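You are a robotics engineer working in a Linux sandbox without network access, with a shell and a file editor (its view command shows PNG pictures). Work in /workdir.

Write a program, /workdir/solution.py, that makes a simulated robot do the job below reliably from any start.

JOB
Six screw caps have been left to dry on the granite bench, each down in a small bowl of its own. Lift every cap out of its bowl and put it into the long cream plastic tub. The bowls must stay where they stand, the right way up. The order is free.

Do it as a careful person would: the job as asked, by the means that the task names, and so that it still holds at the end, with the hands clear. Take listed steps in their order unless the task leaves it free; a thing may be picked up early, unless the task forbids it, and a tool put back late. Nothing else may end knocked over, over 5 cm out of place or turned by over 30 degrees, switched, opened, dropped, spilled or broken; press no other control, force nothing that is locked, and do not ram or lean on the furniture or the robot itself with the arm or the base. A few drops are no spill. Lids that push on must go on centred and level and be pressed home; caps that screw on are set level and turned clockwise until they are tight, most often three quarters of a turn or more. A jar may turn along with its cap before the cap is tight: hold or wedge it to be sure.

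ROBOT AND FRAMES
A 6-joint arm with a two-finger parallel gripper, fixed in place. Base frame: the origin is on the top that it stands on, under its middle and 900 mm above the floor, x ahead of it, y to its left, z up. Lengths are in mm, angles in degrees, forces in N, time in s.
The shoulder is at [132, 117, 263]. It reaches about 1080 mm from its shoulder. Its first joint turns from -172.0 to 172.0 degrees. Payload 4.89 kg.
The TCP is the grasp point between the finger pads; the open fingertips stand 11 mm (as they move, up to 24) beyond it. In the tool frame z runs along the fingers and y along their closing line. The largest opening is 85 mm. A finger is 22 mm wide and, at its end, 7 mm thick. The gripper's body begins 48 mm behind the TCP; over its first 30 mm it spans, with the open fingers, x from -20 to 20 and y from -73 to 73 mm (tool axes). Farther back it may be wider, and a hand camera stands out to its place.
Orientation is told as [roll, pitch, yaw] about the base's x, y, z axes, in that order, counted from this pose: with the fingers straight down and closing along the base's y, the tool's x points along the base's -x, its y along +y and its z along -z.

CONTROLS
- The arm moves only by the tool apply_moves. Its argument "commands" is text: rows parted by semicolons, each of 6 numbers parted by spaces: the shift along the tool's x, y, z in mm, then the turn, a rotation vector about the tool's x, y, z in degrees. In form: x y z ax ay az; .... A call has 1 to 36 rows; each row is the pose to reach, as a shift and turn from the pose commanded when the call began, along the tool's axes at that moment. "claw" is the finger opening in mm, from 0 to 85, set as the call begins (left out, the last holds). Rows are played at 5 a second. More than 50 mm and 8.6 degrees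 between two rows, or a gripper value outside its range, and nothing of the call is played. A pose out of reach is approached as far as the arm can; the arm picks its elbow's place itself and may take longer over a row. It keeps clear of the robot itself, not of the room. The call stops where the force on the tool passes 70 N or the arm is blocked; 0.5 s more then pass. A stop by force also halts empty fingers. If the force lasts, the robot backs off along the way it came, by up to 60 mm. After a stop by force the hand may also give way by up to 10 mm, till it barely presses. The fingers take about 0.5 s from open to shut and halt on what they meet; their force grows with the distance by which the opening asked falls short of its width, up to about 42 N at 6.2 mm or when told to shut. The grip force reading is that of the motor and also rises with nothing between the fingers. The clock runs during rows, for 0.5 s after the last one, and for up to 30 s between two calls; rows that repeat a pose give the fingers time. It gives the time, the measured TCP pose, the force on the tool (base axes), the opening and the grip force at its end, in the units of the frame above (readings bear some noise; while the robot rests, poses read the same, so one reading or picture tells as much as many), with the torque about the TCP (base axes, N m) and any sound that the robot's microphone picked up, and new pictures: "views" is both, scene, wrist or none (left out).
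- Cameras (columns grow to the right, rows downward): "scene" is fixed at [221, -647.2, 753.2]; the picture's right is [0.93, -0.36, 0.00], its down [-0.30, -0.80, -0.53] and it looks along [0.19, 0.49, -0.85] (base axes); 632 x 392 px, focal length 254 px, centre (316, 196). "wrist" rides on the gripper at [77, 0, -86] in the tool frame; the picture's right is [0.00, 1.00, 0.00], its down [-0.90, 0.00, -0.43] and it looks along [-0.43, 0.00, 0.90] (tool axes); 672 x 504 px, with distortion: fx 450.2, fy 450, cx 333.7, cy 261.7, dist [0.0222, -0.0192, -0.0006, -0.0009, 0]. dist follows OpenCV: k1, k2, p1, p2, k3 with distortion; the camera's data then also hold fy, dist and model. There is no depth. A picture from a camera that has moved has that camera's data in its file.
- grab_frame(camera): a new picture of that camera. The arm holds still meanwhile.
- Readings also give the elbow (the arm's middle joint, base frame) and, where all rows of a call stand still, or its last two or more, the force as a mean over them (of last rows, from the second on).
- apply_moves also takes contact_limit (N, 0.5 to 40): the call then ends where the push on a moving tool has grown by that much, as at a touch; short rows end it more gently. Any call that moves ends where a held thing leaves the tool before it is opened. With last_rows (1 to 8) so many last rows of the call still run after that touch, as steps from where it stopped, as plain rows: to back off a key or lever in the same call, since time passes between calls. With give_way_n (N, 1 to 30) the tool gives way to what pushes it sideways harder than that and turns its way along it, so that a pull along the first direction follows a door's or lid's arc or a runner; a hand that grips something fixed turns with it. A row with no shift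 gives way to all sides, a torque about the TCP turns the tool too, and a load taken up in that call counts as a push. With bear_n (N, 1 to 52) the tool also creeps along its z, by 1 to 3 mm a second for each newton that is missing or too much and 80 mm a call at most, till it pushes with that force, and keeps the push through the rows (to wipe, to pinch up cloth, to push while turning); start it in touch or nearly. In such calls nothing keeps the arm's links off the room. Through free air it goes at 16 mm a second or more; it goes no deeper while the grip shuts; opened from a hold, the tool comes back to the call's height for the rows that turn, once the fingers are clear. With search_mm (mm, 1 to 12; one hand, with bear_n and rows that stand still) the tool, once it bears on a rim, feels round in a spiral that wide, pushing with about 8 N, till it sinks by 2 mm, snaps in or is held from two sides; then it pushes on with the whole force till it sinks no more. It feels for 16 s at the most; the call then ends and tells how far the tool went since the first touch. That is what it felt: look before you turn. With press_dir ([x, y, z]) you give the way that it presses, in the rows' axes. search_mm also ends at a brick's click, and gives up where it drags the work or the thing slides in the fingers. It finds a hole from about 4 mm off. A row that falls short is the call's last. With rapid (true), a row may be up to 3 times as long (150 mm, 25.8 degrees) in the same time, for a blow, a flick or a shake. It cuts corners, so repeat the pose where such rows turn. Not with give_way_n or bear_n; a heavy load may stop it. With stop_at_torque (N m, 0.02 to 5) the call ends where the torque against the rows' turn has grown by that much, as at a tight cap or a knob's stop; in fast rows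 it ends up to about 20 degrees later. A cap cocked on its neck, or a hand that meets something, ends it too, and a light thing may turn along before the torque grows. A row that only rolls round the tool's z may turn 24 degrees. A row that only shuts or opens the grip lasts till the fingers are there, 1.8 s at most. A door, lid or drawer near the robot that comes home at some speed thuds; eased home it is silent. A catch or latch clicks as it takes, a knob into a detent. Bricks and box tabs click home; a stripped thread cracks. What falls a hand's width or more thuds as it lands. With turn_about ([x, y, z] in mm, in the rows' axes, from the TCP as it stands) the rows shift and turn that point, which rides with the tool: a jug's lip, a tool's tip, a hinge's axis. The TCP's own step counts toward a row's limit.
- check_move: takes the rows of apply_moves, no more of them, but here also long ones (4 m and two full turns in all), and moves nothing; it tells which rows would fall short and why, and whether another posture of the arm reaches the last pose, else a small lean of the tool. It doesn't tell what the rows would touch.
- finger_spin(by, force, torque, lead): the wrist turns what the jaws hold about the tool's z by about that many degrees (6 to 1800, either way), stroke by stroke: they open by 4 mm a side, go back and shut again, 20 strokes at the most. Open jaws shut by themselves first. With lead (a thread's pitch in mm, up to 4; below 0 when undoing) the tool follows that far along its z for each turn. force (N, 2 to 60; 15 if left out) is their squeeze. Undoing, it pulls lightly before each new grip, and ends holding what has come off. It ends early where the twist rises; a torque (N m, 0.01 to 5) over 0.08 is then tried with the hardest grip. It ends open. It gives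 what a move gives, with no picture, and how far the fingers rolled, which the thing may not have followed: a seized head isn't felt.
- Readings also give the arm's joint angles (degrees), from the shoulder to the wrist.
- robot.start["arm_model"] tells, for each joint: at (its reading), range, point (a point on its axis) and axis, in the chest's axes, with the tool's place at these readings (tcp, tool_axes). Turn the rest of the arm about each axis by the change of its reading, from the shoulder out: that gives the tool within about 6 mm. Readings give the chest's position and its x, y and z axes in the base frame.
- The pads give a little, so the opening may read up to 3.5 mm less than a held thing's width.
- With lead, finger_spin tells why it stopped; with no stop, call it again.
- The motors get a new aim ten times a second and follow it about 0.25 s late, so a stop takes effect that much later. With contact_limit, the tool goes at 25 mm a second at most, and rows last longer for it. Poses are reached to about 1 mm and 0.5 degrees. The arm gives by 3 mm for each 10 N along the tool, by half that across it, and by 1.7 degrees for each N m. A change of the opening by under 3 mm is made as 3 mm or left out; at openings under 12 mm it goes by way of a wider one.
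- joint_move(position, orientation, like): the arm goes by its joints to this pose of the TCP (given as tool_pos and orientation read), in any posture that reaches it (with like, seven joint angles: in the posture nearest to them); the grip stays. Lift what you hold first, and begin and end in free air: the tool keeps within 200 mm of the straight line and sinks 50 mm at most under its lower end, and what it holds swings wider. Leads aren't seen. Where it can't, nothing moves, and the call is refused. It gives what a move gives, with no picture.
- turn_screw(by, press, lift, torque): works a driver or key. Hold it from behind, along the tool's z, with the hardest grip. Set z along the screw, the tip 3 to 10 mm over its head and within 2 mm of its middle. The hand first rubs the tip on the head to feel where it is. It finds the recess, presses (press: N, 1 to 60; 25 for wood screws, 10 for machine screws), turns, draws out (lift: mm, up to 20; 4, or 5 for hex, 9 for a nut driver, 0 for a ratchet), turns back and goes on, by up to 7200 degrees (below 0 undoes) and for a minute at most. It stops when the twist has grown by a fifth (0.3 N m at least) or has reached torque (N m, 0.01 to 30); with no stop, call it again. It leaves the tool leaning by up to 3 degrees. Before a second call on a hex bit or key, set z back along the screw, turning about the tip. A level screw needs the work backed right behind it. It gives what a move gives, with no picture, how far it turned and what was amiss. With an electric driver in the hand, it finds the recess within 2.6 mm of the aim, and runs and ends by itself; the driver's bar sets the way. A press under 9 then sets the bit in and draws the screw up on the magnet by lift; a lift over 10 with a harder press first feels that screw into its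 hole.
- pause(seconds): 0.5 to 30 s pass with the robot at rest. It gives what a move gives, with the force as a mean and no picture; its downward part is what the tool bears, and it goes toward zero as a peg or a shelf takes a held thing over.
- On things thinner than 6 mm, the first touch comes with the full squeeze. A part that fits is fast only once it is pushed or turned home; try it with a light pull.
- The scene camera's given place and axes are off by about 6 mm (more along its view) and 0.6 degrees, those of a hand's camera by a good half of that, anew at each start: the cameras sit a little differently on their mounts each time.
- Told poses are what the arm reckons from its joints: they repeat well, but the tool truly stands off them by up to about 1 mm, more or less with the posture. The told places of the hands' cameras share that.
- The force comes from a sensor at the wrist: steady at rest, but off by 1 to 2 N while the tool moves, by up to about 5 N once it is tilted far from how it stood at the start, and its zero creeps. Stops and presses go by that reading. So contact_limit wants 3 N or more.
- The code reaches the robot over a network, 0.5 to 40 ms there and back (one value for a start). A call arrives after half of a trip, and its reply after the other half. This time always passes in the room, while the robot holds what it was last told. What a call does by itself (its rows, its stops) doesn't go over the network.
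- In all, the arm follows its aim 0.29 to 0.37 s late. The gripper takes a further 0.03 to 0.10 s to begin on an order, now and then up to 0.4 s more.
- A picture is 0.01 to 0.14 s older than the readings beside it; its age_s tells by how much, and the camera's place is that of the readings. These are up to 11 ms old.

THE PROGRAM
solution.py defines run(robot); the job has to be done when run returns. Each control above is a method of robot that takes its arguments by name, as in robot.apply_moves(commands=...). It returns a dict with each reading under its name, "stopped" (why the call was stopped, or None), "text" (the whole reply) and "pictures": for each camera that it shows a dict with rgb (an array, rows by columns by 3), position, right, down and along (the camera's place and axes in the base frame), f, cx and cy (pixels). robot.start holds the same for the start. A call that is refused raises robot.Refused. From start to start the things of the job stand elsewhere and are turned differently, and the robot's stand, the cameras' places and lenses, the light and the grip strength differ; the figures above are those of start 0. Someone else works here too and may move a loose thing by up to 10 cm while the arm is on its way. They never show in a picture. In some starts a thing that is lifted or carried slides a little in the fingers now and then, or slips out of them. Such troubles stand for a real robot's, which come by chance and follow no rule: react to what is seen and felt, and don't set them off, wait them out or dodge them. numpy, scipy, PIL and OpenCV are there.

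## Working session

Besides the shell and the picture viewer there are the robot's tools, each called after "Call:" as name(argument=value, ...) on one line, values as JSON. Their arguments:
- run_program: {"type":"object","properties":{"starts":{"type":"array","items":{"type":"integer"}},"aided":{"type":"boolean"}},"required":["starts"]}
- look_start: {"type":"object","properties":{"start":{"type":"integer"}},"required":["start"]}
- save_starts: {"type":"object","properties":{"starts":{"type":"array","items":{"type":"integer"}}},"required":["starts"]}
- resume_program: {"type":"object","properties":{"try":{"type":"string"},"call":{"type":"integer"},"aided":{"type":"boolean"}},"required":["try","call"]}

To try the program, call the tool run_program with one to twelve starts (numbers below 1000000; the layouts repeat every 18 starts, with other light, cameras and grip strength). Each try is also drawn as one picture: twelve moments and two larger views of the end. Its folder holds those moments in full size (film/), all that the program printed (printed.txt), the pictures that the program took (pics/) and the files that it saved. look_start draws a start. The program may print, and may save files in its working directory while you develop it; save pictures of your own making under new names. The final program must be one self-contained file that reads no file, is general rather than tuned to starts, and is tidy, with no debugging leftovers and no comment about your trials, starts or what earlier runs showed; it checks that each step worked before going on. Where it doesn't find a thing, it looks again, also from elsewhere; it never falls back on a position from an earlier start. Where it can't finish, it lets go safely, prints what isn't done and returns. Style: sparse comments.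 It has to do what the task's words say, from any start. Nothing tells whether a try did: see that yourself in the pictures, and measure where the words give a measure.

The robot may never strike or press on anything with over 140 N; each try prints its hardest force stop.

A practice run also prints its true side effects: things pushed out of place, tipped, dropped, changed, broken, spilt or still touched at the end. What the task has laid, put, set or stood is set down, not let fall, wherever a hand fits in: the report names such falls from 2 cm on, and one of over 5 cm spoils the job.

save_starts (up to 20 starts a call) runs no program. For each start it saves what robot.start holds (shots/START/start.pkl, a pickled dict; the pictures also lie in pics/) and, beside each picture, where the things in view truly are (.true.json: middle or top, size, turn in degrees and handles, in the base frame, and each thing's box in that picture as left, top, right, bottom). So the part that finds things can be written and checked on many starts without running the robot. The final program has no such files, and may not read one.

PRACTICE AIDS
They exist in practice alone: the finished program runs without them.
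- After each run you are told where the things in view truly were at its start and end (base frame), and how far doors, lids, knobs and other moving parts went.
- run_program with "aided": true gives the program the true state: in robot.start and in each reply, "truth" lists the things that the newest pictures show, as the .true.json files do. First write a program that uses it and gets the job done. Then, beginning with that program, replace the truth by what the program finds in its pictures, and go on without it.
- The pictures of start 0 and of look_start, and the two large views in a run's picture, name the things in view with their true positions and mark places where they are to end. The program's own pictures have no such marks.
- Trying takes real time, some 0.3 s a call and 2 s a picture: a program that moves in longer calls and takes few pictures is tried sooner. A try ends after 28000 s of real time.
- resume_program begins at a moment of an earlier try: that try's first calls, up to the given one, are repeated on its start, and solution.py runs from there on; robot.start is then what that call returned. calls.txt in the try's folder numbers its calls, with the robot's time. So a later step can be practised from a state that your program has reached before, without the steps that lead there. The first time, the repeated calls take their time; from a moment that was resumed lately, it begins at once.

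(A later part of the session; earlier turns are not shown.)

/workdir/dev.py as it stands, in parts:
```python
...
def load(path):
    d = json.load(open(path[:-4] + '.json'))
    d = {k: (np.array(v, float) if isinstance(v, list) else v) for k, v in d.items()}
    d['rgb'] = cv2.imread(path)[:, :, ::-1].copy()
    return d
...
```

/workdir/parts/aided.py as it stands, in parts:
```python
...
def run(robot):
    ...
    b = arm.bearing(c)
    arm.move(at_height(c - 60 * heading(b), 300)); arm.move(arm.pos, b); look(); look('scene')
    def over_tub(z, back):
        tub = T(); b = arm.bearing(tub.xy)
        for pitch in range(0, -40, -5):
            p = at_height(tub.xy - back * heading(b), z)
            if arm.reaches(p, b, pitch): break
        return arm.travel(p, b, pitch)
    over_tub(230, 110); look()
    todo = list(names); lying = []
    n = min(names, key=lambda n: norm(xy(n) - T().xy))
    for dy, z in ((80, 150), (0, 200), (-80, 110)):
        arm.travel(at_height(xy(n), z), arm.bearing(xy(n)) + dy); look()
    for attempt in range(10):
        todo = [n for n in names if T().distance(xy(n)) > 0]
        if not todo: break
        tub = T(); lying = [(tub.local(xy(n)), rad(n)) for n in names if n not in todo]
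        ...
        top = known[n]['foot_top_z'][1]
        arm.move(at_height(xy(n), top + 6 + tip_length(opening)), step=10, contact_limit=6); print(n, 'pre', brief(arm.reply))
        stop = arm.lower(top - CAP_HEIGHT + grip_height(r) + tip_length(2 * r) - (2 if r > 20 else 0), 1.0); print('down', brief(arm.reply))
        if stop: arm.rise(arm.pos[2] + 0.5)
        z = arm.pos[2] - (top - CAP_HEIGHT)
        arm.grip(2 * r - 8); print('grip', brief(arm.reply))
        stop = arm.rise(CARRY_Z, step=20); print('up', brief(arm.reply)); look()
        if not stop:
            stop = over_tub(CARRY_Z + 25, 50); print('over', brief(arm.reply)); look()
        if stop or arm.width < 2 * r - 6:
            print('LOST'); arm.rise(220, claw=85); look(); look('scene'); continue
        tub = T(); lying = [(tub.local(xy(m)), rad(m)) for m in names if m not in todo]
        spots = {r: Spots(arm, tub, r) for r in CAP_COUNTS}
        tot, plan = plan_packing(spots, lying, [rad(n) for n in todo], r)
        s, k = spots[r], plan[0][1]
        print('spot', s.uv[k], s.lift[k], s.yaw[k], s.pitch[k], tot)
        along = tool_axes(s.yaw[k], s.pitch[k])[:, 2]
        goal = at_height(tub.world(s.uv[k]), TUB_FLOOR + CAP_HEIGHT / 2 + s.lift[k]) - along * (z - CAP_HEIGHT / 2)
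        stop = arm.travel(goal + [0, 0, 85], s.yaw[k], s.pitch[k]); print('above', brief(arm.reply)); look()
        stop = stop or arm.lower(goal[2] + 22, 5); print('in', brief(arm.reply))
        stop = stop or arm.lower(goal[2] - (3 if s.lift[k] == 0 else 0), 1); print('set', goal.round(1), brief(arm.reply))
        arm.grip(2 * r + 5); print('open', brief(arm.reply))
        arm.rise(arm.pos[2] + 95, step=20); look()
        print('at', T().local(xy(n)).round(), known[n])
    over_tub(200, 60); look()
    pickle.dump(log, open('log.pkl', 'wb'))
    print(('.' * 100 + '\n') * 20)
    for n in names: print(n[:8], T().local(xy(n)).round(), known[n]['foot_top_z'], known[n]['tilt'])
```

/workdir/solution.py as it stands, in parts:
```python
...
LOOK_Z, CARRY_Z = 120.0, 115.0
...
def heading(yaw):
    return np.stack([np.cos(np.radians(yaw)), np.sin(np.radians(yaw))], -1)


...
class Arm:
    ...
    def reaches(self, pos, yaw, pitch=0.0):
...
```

Call:
run_program(starts=[3,2,5,8], aided=true)

```text
start 3: the program ran to its end; ended at 247 s after 131 calls; force stops 0; side effects: none; picture: runs/005_start3/film.png
truly, at the start (base frame, mm): strawberry jam jar lid middle [301.0, -237.0, 15.0], turned -45.0 degrees; food tub middle [747.0, -735.0, 30.0], turned 159.0 degrees; peanut butter jar lid middle [400.0, -336.0, 15.0], turned -45.0 degrees; sweetener bottle cap middle [205.0, -332.0, 15.0], turned -45.0 degrees; honey bottle cap middle [304.0, -431.0, 15.0], turned -45.0 degrees; soy sauce bottle cap middle [403.0, -530.0, 15.0], turned -45.0 degrees; fabric softener bottle cap middle [499.0, -435.0, 15.0], turned -45.0 degrees
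truly, at the end (base frame, mm): strawberry jam jar lid middle [690.0, -714.0, 27.0], turned -21.0 degrees; food tub middle [747.0, -736.0, 30.0], turned 159.0 degrees; peanut butter jar lid middle [693.0, -714.0, 12.0], turned -22.0 degrees; sweetener bottle cap middle [691.0, -716.0, 42.0], turned 40.0 degrees; honey bottle cap middle [786.0, -752.0, 12.0], turned 173.0 degrees; soy sauce bottle cap middle [718.0, -759.0, 12.0], turned 98.0 degrees; fabric softener bottle cap middle [745.0, -724.0, 12.0], turned 174.0 degrees; chickpea cup middle [495.0, -863.0, 40.0], turned -45.0 degrees; meal bowl middle [587.0, -940.0, 28.0], turned -45.0 degrees; coffee bean cup middle [431.0, -771.0, 40.0], turned -45.0 degrees; kitchen scale tare button middle [708.0, -1010.0, 19.0], slid to -0.0 (shut 0.0, open 2.0); bowl middle [499.0, -435.0, 26.0], turned -45.0 degrees; bowl middle [403.0, -530.0, 26.0], turned -45.0 degrees; sweet potato middle [438.0, -974.0, 18.0], turned -40.0 degrees; boiled potato middle [302.0, -621.0, 25.0], turned -42.0 degrees
truly, parts that move: kitchen scale tare button slides from 0 (shut) to 2 (open) mm: -0 at the start, -0 to -0 on the way, -0 at the end; can crusher ram slides from 0 (shut) to 105 (open) mm: -0 at the start, -0 to -0 on the way, -0 at the end
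', 'centre': [691.0, -716.0, 42.0], 'size': [36.0, 36.0, 16.0], 'yaw': 40.0, 'tilt': 0, 'foot_top_z': [34.0, 50.0]}
at [59.  1.] {'name': 'sweetener bottle cap', 'centre': [691.0, -716.0, 42.0], 'size': [36.0, 36.0, 16.0], 'yaw': 40.0, 'tilt': 0, 'foot_top_z': [34.0, 50.0]}
....................................................................................................
....................................................................................................
....................................................................................................
....................................................................................................
....................................................................................................
....................................................................................................
....................................................................................................
....................................................................................................
....................................................................................................
....................................................................................................
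....................................................................................................
....................................................................................................
....................................................................................................
....................................................................................................
....................................................................................................
....................................................................................................
....................................................................................................
....................................................................................................
....................................................................................................
....................................................................................................

strawber [61. -0.] [19.0, 34.0] 0
peanut b [58. -1.] [4.0, 19.0] 0
sweetene [59.  1.] [34.0, 50.0] 0
honey bo [-42.   1.] [4.0, 20.0] 0
soy sauc [19. 32.] [4.0, 20.0] 0
fabric s [  6. -10.] [4.0, 20.0] 0

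start 2: the program ran to its end; ended at 243 s after 128 calls; force stops 0; side effects: none; picture: runs/005_start2/film.png
truly, at the start (base frame, mm): strawberry jam jar lid middle [380.0, 45.0, 15.0], turned 0.0 degrees; food tub middle [1007.0, -26.0, 30.0], turned -67.0 degrees; peanut butter jar lid middle [520.0, 45.0, 15.0], turned 0.0 degrees; sweetener bottle cap middle [380.0, -90.0, 15.0], turned 0.0 degrees; honey bottle cap middle [520.0, -90.0, 15.0], turned 0.0 degrees; soy sauce bottle cap middle [660.0, -90.0, 15.0], turned 0.0 degrees; fabric softener bottle cap middle [660.0, 45.0, 15.0], turned 0.0 degrees; bowl middle [520.0, 45.0, 26.0], turned 0.0 degrees; bowl middle [660.0, 45.0, 26.0], turned 0.0 degrees; bowl middle [380.0, 45.0, 26.0], turned 0.0 degrees
truly, at the end (base frame, mm): strawberry jam jar lid middle [1016.0, 1.0, 27.0], turned 0.0 degrees; food tub middle [1007.0, -26.0, 30.0], turned -67.0 degrees; peanut butter jar lid middle [1017.0, 0.0, 12.0], turned 2.0 degrees; sweetener bottle cap middle [979.0, 41.0, 12.0], turned -51.0 degrees; honey bottle cap middle [987.0, -51.0, 12.0], turned 34.0 degrees; soy sauce bottle cap middle [963.0, -4.0, 12.0], turned 32.0 degrees; fabric softener bottle cap middle [1033.0, -63.0, 12.0], turned -175.0 degrees; chickpea cup middle [960.0, -260.0, 40.0], turned 0.0 degrees; coffee bean cup middle [850.0, -240.0, 40.0], turned 0.0 degrees; meal bowl middle [1080.0, -250.0, 28.0], turned 0.0 degrees; bowl middle [660.0, -90.0, 26.0], turned 0.0 degrees; bowl middle [660.0, 45.0, 26.0], turned 0.0 degrees; boiled potato middle [653.0, -226.0, 25.0], turned 3.0 degrees; sweet potato middle [999.0, -379.0, 18.0], turned 5.0 degrees; boiled potato middle [667.0, -268.0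, 24.0], turned -2.0 degrees; saucer middle [660.0, -250.0, 11.0], turned 0.0 degrees
truly, parts that move: kitchen scale tare button slides from 0 (shut) to 2 (open) mm: -0 at the start, -0 to -0 on the way, -0 at the end
'centre': [979.0, 41.0, 12.0], 'size': [36.0, 36.0, 16.0], 'yaw': -51.0, 'tilt': 0, 'foot_top_z': [4.0, 20.0]}
at [-73.   0.] {'name': 'sweetener bottle cap', 'centre': [979.0, 41.0, 12.0], 'size': [36.0, 36.0, 16.0], 'yaw': -51.0, 'tilt': 0, 'foot_top_z': [4.0, 20.0]}
....................................................................................................
....................................................................................................
....................................................................................................
....................................................................................................
....................................................................................................
....................................................................................................
....................................................................................................
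....................................................................................................
....................................................................................................
....................................................................................................
....................................................................................................
....................................................................................................
....................................................................................................
....................................................................................................
....................................................................................................
....................................................................................................
....................................................................................................
....................................................................................................
....................................................................................................
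....................................................................................................

strawber [-21.  19.] [19.0, 34.0] 0
peanut b [-20.  19.] [4.0, 19.0] 0
sweetene [-73.   0.] [4.0, 20.0] 0
honey bo [ 15. -28.] [4.0, 20.0] 0
soy sauc [-37. -32.] [4.0, 20.0] 0
fabric s [44.  9.] [4.0, 20.0] 0

start 5: the program ran to its end; ended at 237 s after 124 calls; force stops 0; side effects: none; picture: runs/005_start5/film.png
truly, at the start (base frame, mm): strawberry jam jar lid middle [265.0, -201.0, 15.0], turned -45.0 degrees; food tub middle [590.0, -663.0, 30.0], turned 75.0 degrees; peanut butter jar lid middle [364.0, -300.0, 15.0], turned -45.0 degrees; sweetener bottle cap middle [170.0, -297.0, 15.0], turned -45.0 degrees; honey bottle cap middle [269.0, -396.0, 15.0], turned -45.0 degrees; soy sauce bottle cap middle [368.0, -495.0, 15.0], turned -45.0 degrees; fabric softener bottle cap middle [463.0, -399.0, 15.0], turned -45.0 degrees; bowl middle [463.0, -399.0, 26.0], turned -45.0 degrees; bowl middle [364.0, -300.0, 26.0], turned -45.0 degrees; bowl middle [368.0, -495.0, 26.0], turned -45.0 degrees; bowl middle [269.0, -396.0, 24.0], turned -45.0 degrees; bowl middle [265.0, -201.0, 26.0], turned -45.0 degrees; boiled potato middle [267.0, -586.0, 25.0], turned -42.0 degrees; bowl middle [170.0, -297.0, 24.0], turned -45.0 degrees; saucer middle [255.0, -608.0, 11.0], turned -45.0 degrees
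truly, at the end (base frame, mm): strawberry jam jar lid middle [577.0, -635.0, 12.0], turned 19.0 degrees; food tub middle [590.0, -663.0, 30.0], turned 75.0 degrees; peanut butter jar lid middle [604.0, -692.0, 12.0], turned -31.0 degrees; sweetener bottle cap middle [571.0, -733.0, 12.0], turned -157.0 degrees; honey bottle cap middle [609.0, -593.0, 12.0], turned -88.0 degrees; soy sauce bottle cap middle [630.0, -636.0, 12.0], turned -2.0 degrees; fabric softener bottle cap middle [551.0, -690.0, 12.0], turned -15.0 degrees; coffee bean cup middle [396.0, -735.0, 40.0], turned -45.0 degrees; bowl middle [368.0, -495.0, 26.0], turned -45.0 degrees; chickpea cup middle [460.0, -827.0, 40.0], turned -45.0 degrees; bowl middle [463.0, -399.0, 26.0], turned -45.0 degrees; boiled potato middle [267.0, -586.0, 25.0], turned -42.0 degrees; meal bowl middle [552.0, -905.0, 28.0], turned -45.0 degrees; boiled potato middle [247.0, -625.0, 24.0], turned -47.0 degrees; saucer middle [255.0, -608.0, 11.0], turned -45.0 degrees; sweet potato middle [403.0, -939.0, 18.0], turned -40.0 degrees
ntre': [571.0, -733.0, 12.0], 'size': [36.0, 36.0, 16.0], 'yaw': -157.0, 'tilt': 0, 'foot_top_z': [4.0, 20.0]}
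at [-73.   0.] {'name': 'sweetener bottle cap', 'centre': [571.0, -733.0, 12.0], 'size': [36.0, 36.0, 16.0], 'yaw': -157.0, 'tilt': 0, 'foot_top_z': [4.0, 20.0]}
....................................................................................................
....................................................................................................
....................................................................................................
....................................................................................................
....................................................................................................
....................................................................................................
....................................................................................................
....................................................................................................
....................................................................................................
....................................................................................................
....................................................................................................
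....................................................................................................
....................................................................................................
....................................................................................................
....................................................................................................
....................................................................................................
....................................................................................................
....................................................................................................
....................................................................................................
....................................................................................................

strawber [24. 20.] [4.0, 19.0] 0
peanut b [-24. -21.] [4.0, 19.0] 0
sweetene [-73.   0.] [4.0, 20.0] 0
honey bo [73. -0.] [4.0, 20.0] 0
soy sauc [ 36. -32.] [4.0, 20.0] 0
fabric s [-36.  31.] [4.0, 20.0] 0

start 8: the program ran to its end; ended at 233 s after 124 calls; force stops 0; side effects: none; picture: runs/005_start8/film.png
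truly, at the start (base frame, mm): strawberry jam jar lid middle [301.0, -237.0, 15.0], turned -45.0 degrees; food tub middle [581.0, -662.0, 30.0], turned 82.0 degrees; peanut butter jar lid middle [400.0, -336.0, 15.0], turned -45.0 degrees; sweetener bottle cap middle [205.0, -332.0, 15.0], turned -45.0 degrees; honey bottle cap middle [304.0, -431.0, 15.0], turned -45.0 degrees; soy sauce bottle cap middle [403.0, -530.0, 15.0], turned -45.0 degrees; fabric softener bottle cap middle [499.0, -435.0, 15.0], turned -45.0 degrees; potato ricer ram middle [21.0, -658.0, 241.0], slid to -0.0 (shut 0.0, open 83.0); potato ricer lever middle [-36.0, -666.0, 395.0], turned to -0.0 degrees (shut 0.0, open 95.0); bowl middle [163.0, -502.0, 27.0], turned -45.0 degrees; oiling dauber middle [36.0, -474.0, 33.0], turned -45.0 degrees; glass middle [0.0, -382.0, 55.0], turned -45.0 degrees; oil dish middle [-28.0, -523.0, 18.0], turned -45.0 degrees; boiled potato middle [302.0, -621.0, 25.0], turned -42.0 degrees; bowl middle [304.0, -431.0, 24.0], turned -45.0 degrees; boiled potato middle [282.0, -661.0, 24.0], turned -47.0 degrees
truly, at the end (base frame, mm): strawberry jam jar lid middle [564.0, -636.0, 12.0], turned -24.0 degrees; food tub middle [581.0, -663.0, 30.0], turned 82.0 degrees; peanut butter jar lid middle [597.0, -689.0, 12.0], turned 7.0 degrees; sweetener bottle cap middle [592.0, -592.0, 12.0], turned -36.0 degrees; honey bottle cap middle [571.0, -735.0, 12.0], turned -83.0 degrees; soy sauce bottle cap middle [544.0, -694.0, 12.0], turned 4.0 degrees; fabric softener bottle cap middle [618.0, -631.0, 12.0], turned -8.0 degrees; bowl middle [403.0, -530.0, 26.0], turned -45.0 degrees; coffee bean cup middle [432.0, -771.0, 40.0], turned -45.0 degrees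; boiled potato middle [302.0, -621.0, 25.0], turned -42.0 degrees; chickpea cup middle [495.0, -862.0, 40.0], turned -45.0 degrees; saucer middle [290.0, -643.0, 11.0], turned -45.0 degrees; boiled potato middle [282.0, -661.0, 24.0], turned -47.0 degrees; bowl middle [400.0, -336.0, 26.0], turned -45.0 degrees; meal bowl middle [587.0, -940.0, 28.0], turned -45.0 degrees; sweet potato middle [438.0, -974.0, 18.0], turned -40.0 degrees
truly, parts that move: potato ricer ram slides from 0 (shut) to 83 (open) mm: -0 at the start, -0 to -0 on the way, -0 at the end; potato ricer lever turns from 0 (shut) to 95 (open) degrees: -0 at the start, -0 to -0 on the way, -0 at the end
 'centre': [592.0, -592.0, 12.0], 'size': [36.0, 36.0, 16.0], 'yaw': -36.0, 'tilt': 0, 'foot_top_z': [4.0, 20.0]}
at [72. -1.] {'name': 'sweetener bottle cap', 'centre': [592.0, -592.0, 12.0], 'size': [36.0, 36.0, 16.0], 'yaw': -36.0, 'tilt': 0, 'foot_top_z': [4.0, 20.0]}
....................................................................................................
....................................................................................................
....................................................................................................
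....................................................................................................
....................................................................................................
....................................................................................................
....................................................................................................
....................................................................................................
....................................................................................................
....................................................................................................
....................................................................................................
....................................................................................................
....................................................................................................
....................................................................................................
....................................................................................................
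....................................................................................................
....................................................................................................
....................................................................................................
....................................................................................................
....................................................................................................

strawber [24. 21.] [4.0, 19.0] 0
peanut b [-24. -19.] [4.0, 19.0] 0
sweetene [72. -1.] [4.0, 20.0] 0
honey bo [-73.  -0.] [4.0, 20.0] 0
soy sauc [-36.  32.] [4.0, 20.0] 0
fabric s [ 37. -32.] [4.0, 20.0] 0
```

```bash
cd /workdir; grep -c -e LOST -e "fell short" -e "'food tub', 'centre" runs/005*/printed.txt; python3 -c "
import pickle,cv2,numpy as np
L=pickle.load(open('runs/005_start5/log.pkl','rb')); print(len(L))
M=pickle.load(open('runs/005_start3/log.pkl','rb'))
ims=[L[i]['pictures']['wrist']['rgb'] for i in (1,3,4,5,8,9,-4,-2)]+[M[i]['pictures']['wrist']['rgb'] for i in (3,-4,-2,-1)]
ims=[cv2.resize(i,(504,378),interpolation=cv2.INTER_AREA) for i in ims]
cv2.imwrite('v/a.png',np.vstack([np.hstack(ims[k:k+4]) for k in (0,4,8)])[:,:,::-1])
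"
```

```text
runs/005_start2/printed.txt:0
runs/005_start3/printed.txt:0
runs/005_start5/printed.txt:0
runs/005_start8/printed.txt:0
44
```

View /workdir/v/a.png

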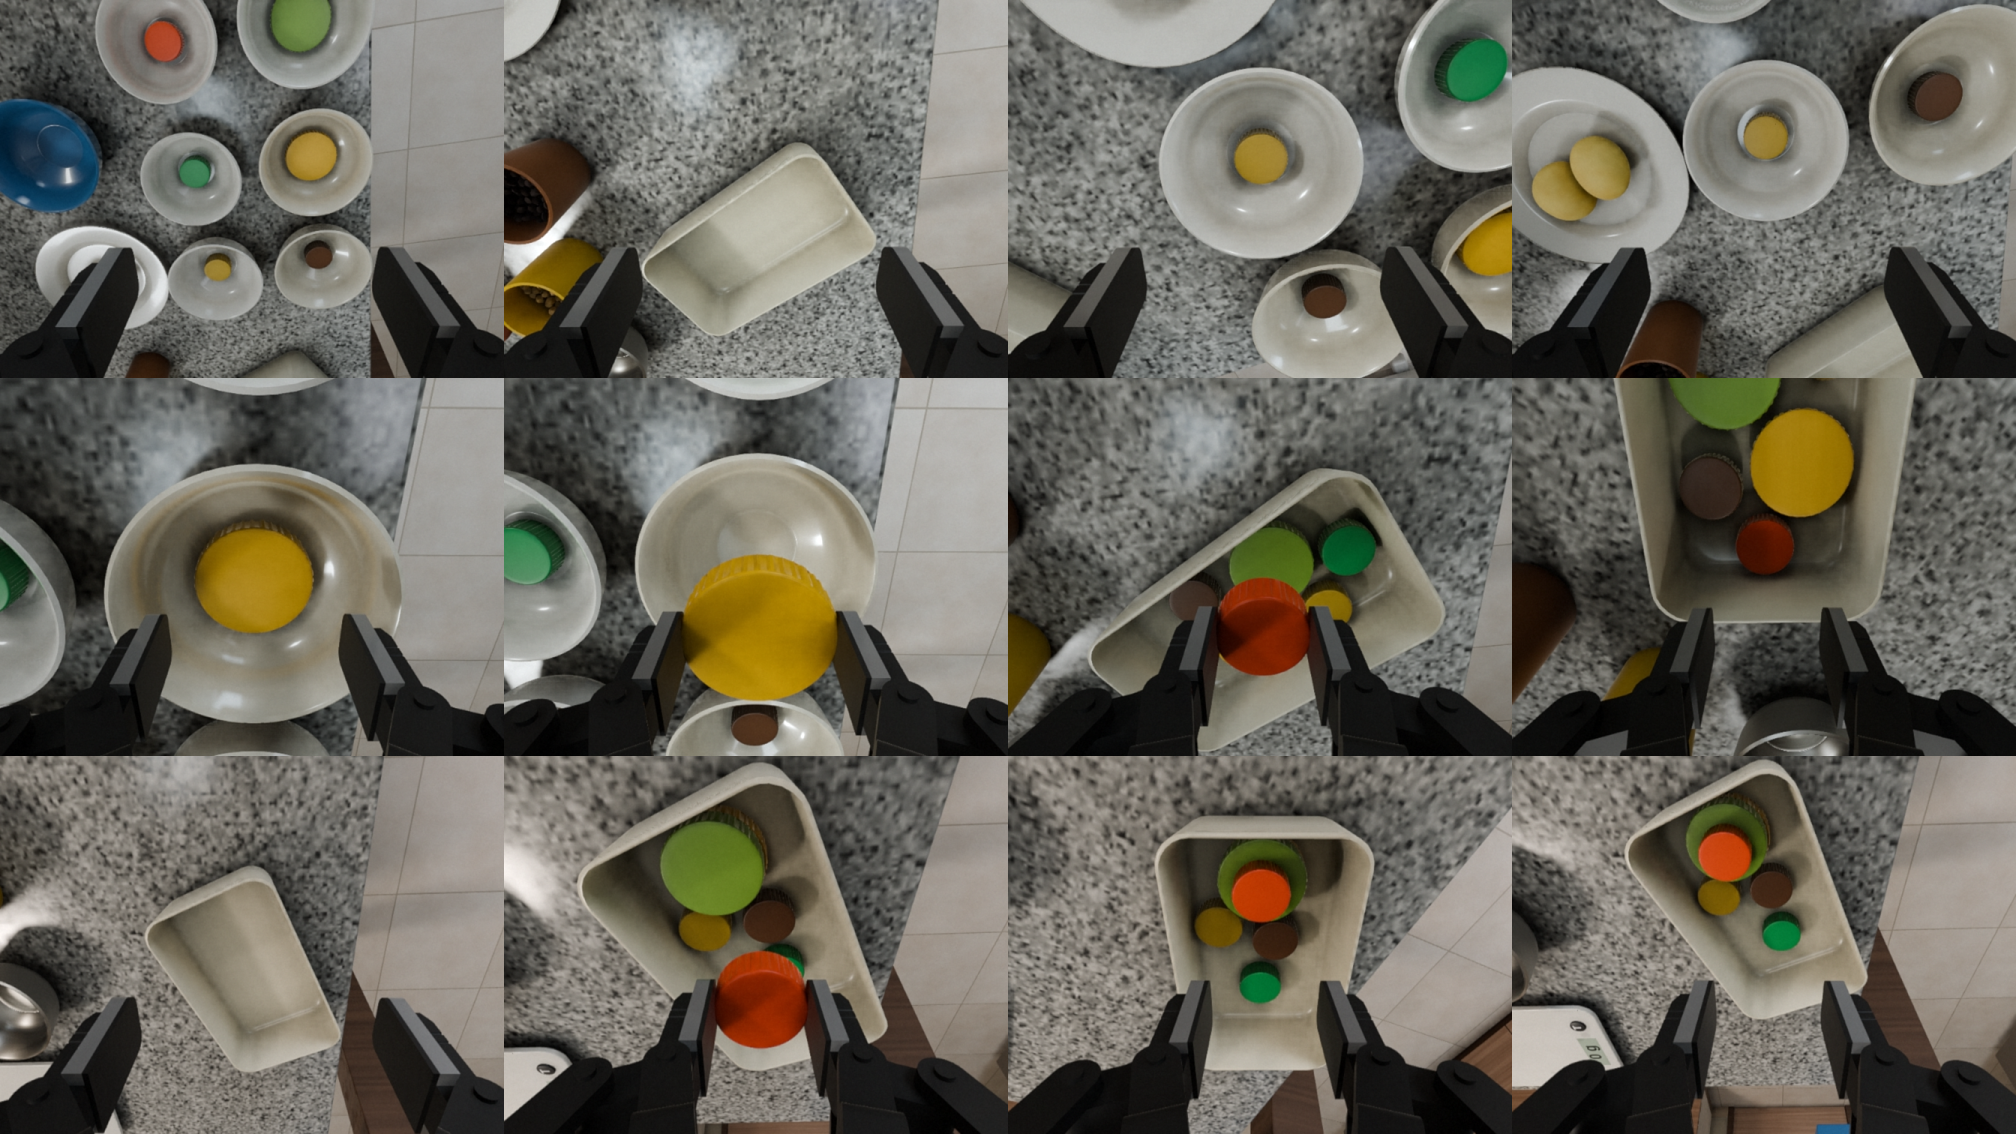

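```bash
cd /workdir; python3 - <<'EOF'
s=open('parts/aided.py').read()
s=s.replace("    import pickle\n","    import pickle, builtins\n    f = open('dbg.txt', 'w')\n    def print(*a): builtins.print(*a, file=f, flush=True)\n")
s=s.replace("    print(('.' * 100 + '\\n') * 20)\n","")
s=s.replace("over_tub(CARRY_Z + 25, 50)","over_tub(CARRY_Z + 35, 0)").replace("over_tub(200, 60)","over_tub(200, 0)").replace("over_tub(230, 110)","over_tub(230, 60)")
s=s.replace("range(0, -40, -5)","range(0, -21, -5)").replace("""            if arm.reaches(p, b, pitch): break
""","""            if arm.reaches(p, b, pitch): break
        while not arm.reaches(p, b, pitch): p[:2] -= 5 * heading(b)
""")
open('parts/aided.py','w').write(s)
EOF
cat parts/{head,arm,plan,aided}.py > solution.py
```

```text
(no output)
```

Call:
run_program(starts=[22,24,27,30,33,35], aided=true)

```text
start 22: the program ran to its end; ended at 238 s after 124 calls; force stops 0; side effects: none; picture: runs/006_start22/film.png
truly, at the start (base frame, mm): strawberry jam jar lid middle [265.0, -202.0, 15.0], turned -45.0 degrees; food tub middle [525.0, -602.0, 30.0], turned 58.0 degrees; peanut butter jar lid middle [364.0, -301.0, 15.0], turned -45.0 degrees; sweetener bottle cap middle [170.0, -297.0, 15.0], turned -45.0 degrees; honey bottle cap middle [269.0, -396.0, 15.0], turned -45.0 degrees; soy sauce bottle cap middle [368.0, -495.0, 15.0], turned -45.0 degrees; fabric softener bottle cap middle [463.0, -400.0, 15.0], turned -45.0 degrees; potato ricer ram middle [-14.0, -622.0, 241.0], slid to -0.0 (shut 0.0, open 83.0); boiled potato middle [247.0, -626.0, 24.0], turned -47.0 degrees; boiled potato middle [266.0, -586.0, 25.0], turned -42.0 degrees; mill crank middle [117.0, -895.0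, 254.0], turned to -0.0 degrees (shut 0.0, open 360.0); saucer middle [255.0, -608.0, 11.0], turned -45.0 degrees; bowl middle [127.0, -467.0, 27.0], turned -45.0 degrees; bowl middle [368.0, -495.0, 26.0], turned -45.0 degrees; bowl middle [269.0, -396.0, 24.0], turned -45.0 degrees; oiling dauber middle [0.0, -438.0, 33.0], turned -45.0 degrees
truly, at the end (base frame, mm): strawberry jam jar lid middle [554.0, -593.0, 12.0], turned 22.0 degrees; food tub middle [526.0, -602.0, 30.0], turned 58.0 degrees; peanut butter jar lid middle [495.0, -612.0, 12.0], turned -47.0 degrees; sweetener bottle cap middle [565.0, -541.0, 12.0], turned -177.0 degrees; honey bottle cap middle [487.0, -663.0, 12.0], turned -105.0 degrees; soy sauce bottle cap middle [517.0, -554.0, 12.0], turned -19.0 degrees; fabric softener bottle cap middle [532.0, -652.0, 12.0], turned -32.0 degrees; coffee bean cup middle [396.0, -735.0, 40.0], turned -45.0 degrees; bowl middle [368.0, -495.0, 26.0], turned -45.0 degrees; bowl middle [463.0, -400.0, 26.0], turned -45.0 degrees; chickpea cup middle [460.0, -827.0, 40.0], turned -45.0 degrees; saucer middle [255.0, -608.0, 11.0], turned -45.0 degrees; meal bowl middle [552.0, -905.0, 28.0], turned -45.0 degrees; bowl middle [269.0, -396.0, 24.0], turned -45.0 degrees; bowl middle [364.0, -301.0, 26.0], turned -45.0 degrees; sweet potato middle [403.0, -939.0, 18.0], turned -40.0 degrees
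truly, parts that move: potato ricer ram slides from 0 (shut) to 83 (open) mm: -0 at the start, -0 to -0 on the way, -0 at the end; mill crank turns from 0 (shut) to 360 (open) degrees: -0 at the start, -0 to -0 on the way, -0 at the end

start 24: the program ran to its end; ended at 242 s after 126 calls; force stops 0; side effects: none; picture: runs/006_start24/film.png
truly, at the start (base frame, mm): strawberry jam jar lid middle [265.0, -202.0, 15.0], turned -45.0 degrees; food tub middle [712.0, -665.0, 30.0], turned -147.0 degrees; peanut butter jar lid middle [364.0, -301.0, 15.0], turned -45.0 degrees; sweetener bottle cap middle [170.0, -297.0, 15.0], turned -45.0 degrees; honey bottle cap middle [269.0, -396.0, 15.0], turned -45.0 degrees; soy sauce bottle cap middle [368.0, -495.0, 15.0], turned -45.0 degrees; fabric softener bottle cap middle [463.0, -400.0, 15.0], turned -45.0 degrees; bowl middle [265.0, -202.0, 26.0], turned -45.0 degrees; bowl middle [364.0, -301.0, 26.0], turned -45.0 degrees
truly, at the end (base frame, mm): strawberry jam jar lid middle [677.0, -664.0, 27.0], turned -2.0 degrees; food tub middle [712.0, -665.0, 30.0], turned -147.0 degrees; peanut butter jar lid middle [677.0, -664.0, 12.0], turned -43.0 degrees; sweetener bottle cap middle [735.0, -670.0, 12.0], turned -97.0 degrees; honey bottle cap middle [695.0, -716.0, 12.0], turned -40.0 degrees; soy sauce bottle cap middle [727.0, -622.0, 12.0], turned -44.0 degrees; fabric softener bottle cap middle [775.0, -633.0, 12.0], turned -162.0 degrees; meal bowl middle [552.0, -905.0, 28.0], turned -45.0 degrees; chickpea cup middle [460.0, -827.0, 40.0], turned -45.0 degrees; kitchen scale tare button middle [672.0, -975.0, 19.0], slid to -0.0 (shut 0.0, open 2.0); coffee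 bean cup middle [396.0, -735.0, 40.0], turned -45.0 degrees; bowl middle [463.0, -400.0, 26.0], turned -45.0 degrees; bowl middle [368.0, -495.0, 26.0], turned -45.0 degrees; sweet potato middle [403.0, -939.0, 18.0], turned -40.0 degrees
truly, parts that move: kitchen scale tare button slides from 0 (shut) to 2 (open) mm: -0 at the start, -0 to -0 on the way, -0 at the end

start 27: the program ran to its end; ended at 242 s after 124 calls; force stops 0; side effects: none; picture: runs/006_start27/film.png
truly, at the start (base frame, mm): strawberry jam jar lid middle [265.0, -201.0, 15.0], turned -45.0 degrees; food tub middle [548.0, -587.0, 30.0], turned 137.0 degrees; peanut butter jar lid middle [364.0, -300.0, 15.0], turned -45.0 degrees; sweetener bottle cap middle [170.0, -297.0, 15.0], turned -45.0 degrees; honey bottle cap middle [269.0, -396.0, 15.0], turned -45.0 degrees; soy sauce bottle cap middle [368.0, -495.0, 15.0], turned -45.0 degrees; fabric softener bottle cap middle [463.0, -399.0, 15.0], turned -45.0 degrees; potato ricer ram middle [-14.0, -622.0, 241.0], slid to -0.0 (shut 0.0, open 83.0); potato ricer lever middle [-71.0, -631.0, 395.0], turned to -0.0 degrees (shut 0.0, open 95.0); oiling dauber middle [0.0, -438.0, 33.0], turned -45.0 degrees; oil dish middle [-63.0, -488.0, 18.0], turned -45.0 degrees; bowl middle [127.0, -467.0, 27.0], turned -45.0 degrees; glass middle [-35.0, -346.0, 55.0], turned -45.0 degrees; bowl middle [-226.0, -580.0, 37.0], turned -45.0 degrees; strawberry middle [-215.0, -558.0, 20.0], turned 162.0 degrees; strawberry middle [-250.0, -582.0, 20.0], turned -76.0 degrees
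truly, at the end (base frame, mm): strawberry jam jar lid middle [544.0, -557.0, 12.0], turned -70.0 degrees; food tub middle [548.0, -587.0, 30.0], turned 137.0 degrees; peanut butter jar lid middle [556.0, -621.0, 12.0], turned 31.0 degrees; sweetener bottle cap middle [494.0, -539.0, 12.0], turned -96.0 degrees; honey bottle cap middle [500.0, -586.0, 12.0], turned -115.0 degrees; soy sauce bottle cap middle [597.0, -588.0, 12.0], turned -120.0 degrees; fabric softener bottle cap middle [604.0, -634.0, 12.0], turned -43.0 degrees; bowl middle [368.0, -495.0, 26.0], turned -45.0 degrees; bowl middle [463.0, -399.0, 26.0], turned -45.0 degrees; coffee bean cup middle [396.0, -735.0, 40.0], turned -45.0 degrees; chickpea cup middle [460.0, -827.0, 40.0], turned -45.0 degrees; boiled potato middle [267.0, -586.0, 25.0], turned -42.0 degrees; saucer middle [255.0, -608.0, 11.0], turned -45.0 degrees; boiled potato middle [247.0, -625.0, 24.0], turned -47.0 degrees; meal bowl middle [552.0, -905.0, 28.0], turned -45.0 degrees; bowl middle [269.0, -396.0, 24.0], turned -45.0 degrees
truly, parts that move: potato ricer ram slides from 0 (shut) to 83 (open) mm: -0 at the start, -0 to -0 on the way, -0 at the end; potato ricer lever turns from 0 (shut) to 95 (open) degrees: -0 at the start, -0 to -0 on the way, -0 at the end

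start 30: the program ran to its end; ended at 242 s after 123 calls; force stops 0; side effects: none; picture: runs/006_start30/film.png
truly, at the start (base frame, mm): strawberry jam jar lid middle [301.0, -237.0, 15.0], turned -45.0 degrees; food tub middle [610.0, -725.0, 30.0], turned -52.0 degrees; peanut butter jar lid middle [400.0, -336.0, 15.0], turned -45.0 degrees; sweetener bottle cap middle [205.0, -332.0, 15.0], turned -45.0 degrees; honey bottle cap middle [304.0, -431.0, 15.0], turned -45.0 degrees; soy sauce bottle cap middle [403.0, -530.0, 15.0], turned -45.0 degrees; fabric softener bottle cap middle [499.0, -435.0, 15.0], turned -45.0 degrees; bowl middle [499.0, -435.0, 26.0], turned -45.0 degrees; bowl middle [400.0, -336.0, 26.0], turned -45.0 degrees; bowl middle [403.0, -530.0, 26.0], turned -45.0 degrees; bowl middle [304.0, -431.0, 24.0], turned -45.0 degrees; bowl middle [301.0, -237.0, 26.0], turned -45.0 degrees; boiled potato middle [302.0, -621.0, 25.0], turned -42.0 degrees; bowl middle [205.0, -332.0, 24.0], turned -45.0 degrees
truly, at the end (base frame, mm): strawberry jam jar lid middle [586.0, -724.0, 27.0], turned -127.0 degrees; food tub middle [610.0, -725.0, 30.0], turned -52.0 degrees; peanut butter jar lid middle [585.0, -725.0, 12.0], turned -127.0 degrees; sweetener bottle cap middle [640.0, -764.0, 12.0], turned 10.0 degrees; honey bottle cap middle [610.0, -675.0, 12.0], turned -123.0 degrees; soy sauce bottle cap middle [638.0, -719.0, 12.0], turned 34.0 degrees; fabric softener bottle cap middle [565.0, -674.0, 12.0], turned -52.0 degrees; chickpea cup middle [495.0, -862.0, 40.0], turned -45.0 degrees; coffee bean cup middle [432.0, -771.0, 40.0], turned -45.0 degrees; meal bowl middle [587.0, -940.0, 28.0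], turned -45.0 degrees; bowl middle [403.0, -530.0, 26.0], turned -45.0 degrees; sweet potato middle [438.0, -974.0, 18.0], turned -40.0 degrees; bowl middle [499.0, -435.0, 26.0], turned -45.0 degrees; boiled potato middle [302.0, -621.0, 25.0], turned -42.0 degrees; boiled potato middle [282.0, -661.0, 24.0], turned -47.0 degrees; saucer middle [290.0, -643.0, 11.0], turned -45.0 degrees

start 33: the program ran to its end; ended at 253 s after 131 calls; force stops 0; side effects: none; picture: runs/006_start33/film.png
truly, at the start (base frame, mm): strawberry jam jar lid middle [301.0, -237.0, 15.0], turned -45.0 degrees; food tub middle [655.0, -757.0, 30.0], turned -82.0 degrees; peanut butter jar lid middle [400.0, -336.0, 15.0], turned -45.0 degrees; sweetener bottle cap middle [205.0, -332.0, 15.0], turned -45.0 degrees; honey bottle cap middle [304.0, -431.0, 15.0], turned -45.0 degrees; soy sauce bottle cap middle [403.0, -530.0, 15.0], turned -45.0 degrees; fabric softener bottle cap middle [499.0, -435.0, 15.0], turned -45.0 degrees; bowl middle [304.0, -431.0, 24.0], turned -45.0 degrees; bowl middle [205.0, -332.0, 24.0], turned -45.0 degrees; bowl middle [163.0, -502.0, 27.0], turned -45.0 degrees; bowl middle [400.0, -336.0, 26.0], turned -45.0 degrees; bowl middle [403.0, -530.0, 26.0], turned -45.0 degrees; bowl middle [301.0, -237.0, 26.0], turned -45.0 degrees; boiled potato middle [302.0, -621.0, 25.0], turned -42.0 degrees; bowl middle [499.0, -435.0, 26.0], turned -45.0 degrees; saucer middle [290.0, -643.0, 11.0], turned -45.0 degrees
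truly, at the end (base frame, mm): strawberry jam jar lid middle [670.0, -732.0, 27.0], turned -23.0 degrees; food tub middle [655.0, -757.0, 30.0], turned -82.0 degrees; peanut butter jar lid middle [668.0, -729.0, 12.0], turned -22.0 degrees; sweetener bottle cap middle [658.0, -791.0, 12.0], turned 160.0 degrees; honey bottle cap middle [687.0, -819.0, 12.0], turned 158.0 degrees; soy sauce bottle cap middle [645.0, -687.0, 12.0], turned -70.0 degrees; fabric softener bottle cap middle [616.0, -723.0, 12.0], turned 7.0 degrees; chickpea cup middle [495.0, -863.0, 40.0], turned -45.0 degrees; meal bowl middle [587.0, -940.0, 28.0], turned -45.0 degrees; coffee bean cup middle [431.0, -771.0, 40.0], turned -45.0 degrees; sweet potato middle [438.0, -974.0, 18.0], turned -40.0 degrees; bowl middle [403.0, -530.0, 26.0], turned -45.0 degrees; bowl middle [499.0, -435.0, 26.0], turned -45.0 degrees; kitchen scale middle [686.0, -1110.0, 9.0], turned 135.0 degrees; boiled potato middle [302.0, -621.0, 25.0], turned -42.0 degrees; boiled potato middle [282.0, -661.0, 24.0], turned -47.0 degrees
truly, parts that move: kitchen scale tare button slides from 0 (shut) to 2 (open) mm: -0 at the start, -0 to -0 on the way, -0 at the end

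start 35: the program ran to its end; ended at 242 s after 124 calls; force stops 0; side effects: none; picture: runs/006_start35/film.png
truly, at the start (base frame, mm): strawberry jam jar lid middle [265.0, -201.0, 15.0], turned -45.0 degrees; food tub middle [581.0, -658.0, 30.0], turned -74.0 degrees; peanut butter jar lid middle [364.0, -300.0, 15.0], turned -45.0 degrees; sweetener bottle cap middle [170.0, -297.0, 15.0], turned -45.0 degrees; honey bottle cap middle [269.0, -396.0, 15.0], turned -45.0 degrees; soy sauce bottle cap middle [368.0, -495.0, 15.0], turned -45.0 degrees; fabric softener bottle cap middle [463.0, -399.0, 15.0], turned -45.0 degrees; bowl middle [364.0, -300.0, 26.0], turned -45.0 degrees; bowl middle [265.0, -201.0, 26.0], turned -45.0 degrees; bowl middle [463.0, -399.0, 26.0], turned -45.0 degrees; bowl middle [269.0, -396.0, 24.0], turned -45.0 degrees; bowl middle [170.0, -297.0, 24.0], turned -45.0 degrees
truly, at the end (base frame, mm): strawberry jam jar lid middle [597.0, -625.0, 12.0], turned 55.0 degrees; food tub middle [581.0, -658.0, 30.0], turned -74.0 degrees; peanut butter jar lid middle [564.0, -680.0, 12.0], turned 16.0 degrees; sweetener bottle cap middle [601.0, -727.0, 12.0], turned -126.0 degrees; honey bottle cap middle [538.0, -625.0, 12.0], turned 33.0 degrees; soy sauce bottle cap middle [613.0, -685.0, 12.0], turned 14.0 degrees; fabric softener bottle cap middle [562.0, -589.0, 12.0], turned -74.0 degrees; coffee bean cup middle [396.0, -735.0, 40.0], turned -45.0 degrees; chickpea cup middle [460.0, -827.0, 40.0], turned -45.0 degrees; meal bowl middle [552.0, -905.0, 28.0], turned -45.0 degrees; bowl middle [368.0, -495.0, 26.0], turned -45.0 degrees; bowl middle [463.0, -399.0, 26.0], turned -45.0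 degrees; boiled potato middle [267.0, -586.0, 25.0], turned -42.0 degrees; kitchen scale tare button middle [673.0, -975.0, 19.0], slid to -0.0 (shut 0.0, open 2.0); sweet potato middle [403.0, -939.0, 18.0], turned -40.0 degrees; boiled potato middle [247.0, -625.0, 24.0], turned -47.0 degrees
truly, parts that move: kitchen scale tare button slides from 0 (shut) to 2 (open) mm: -0 at the start, -0 to -0 on the way, -0 at the end
```

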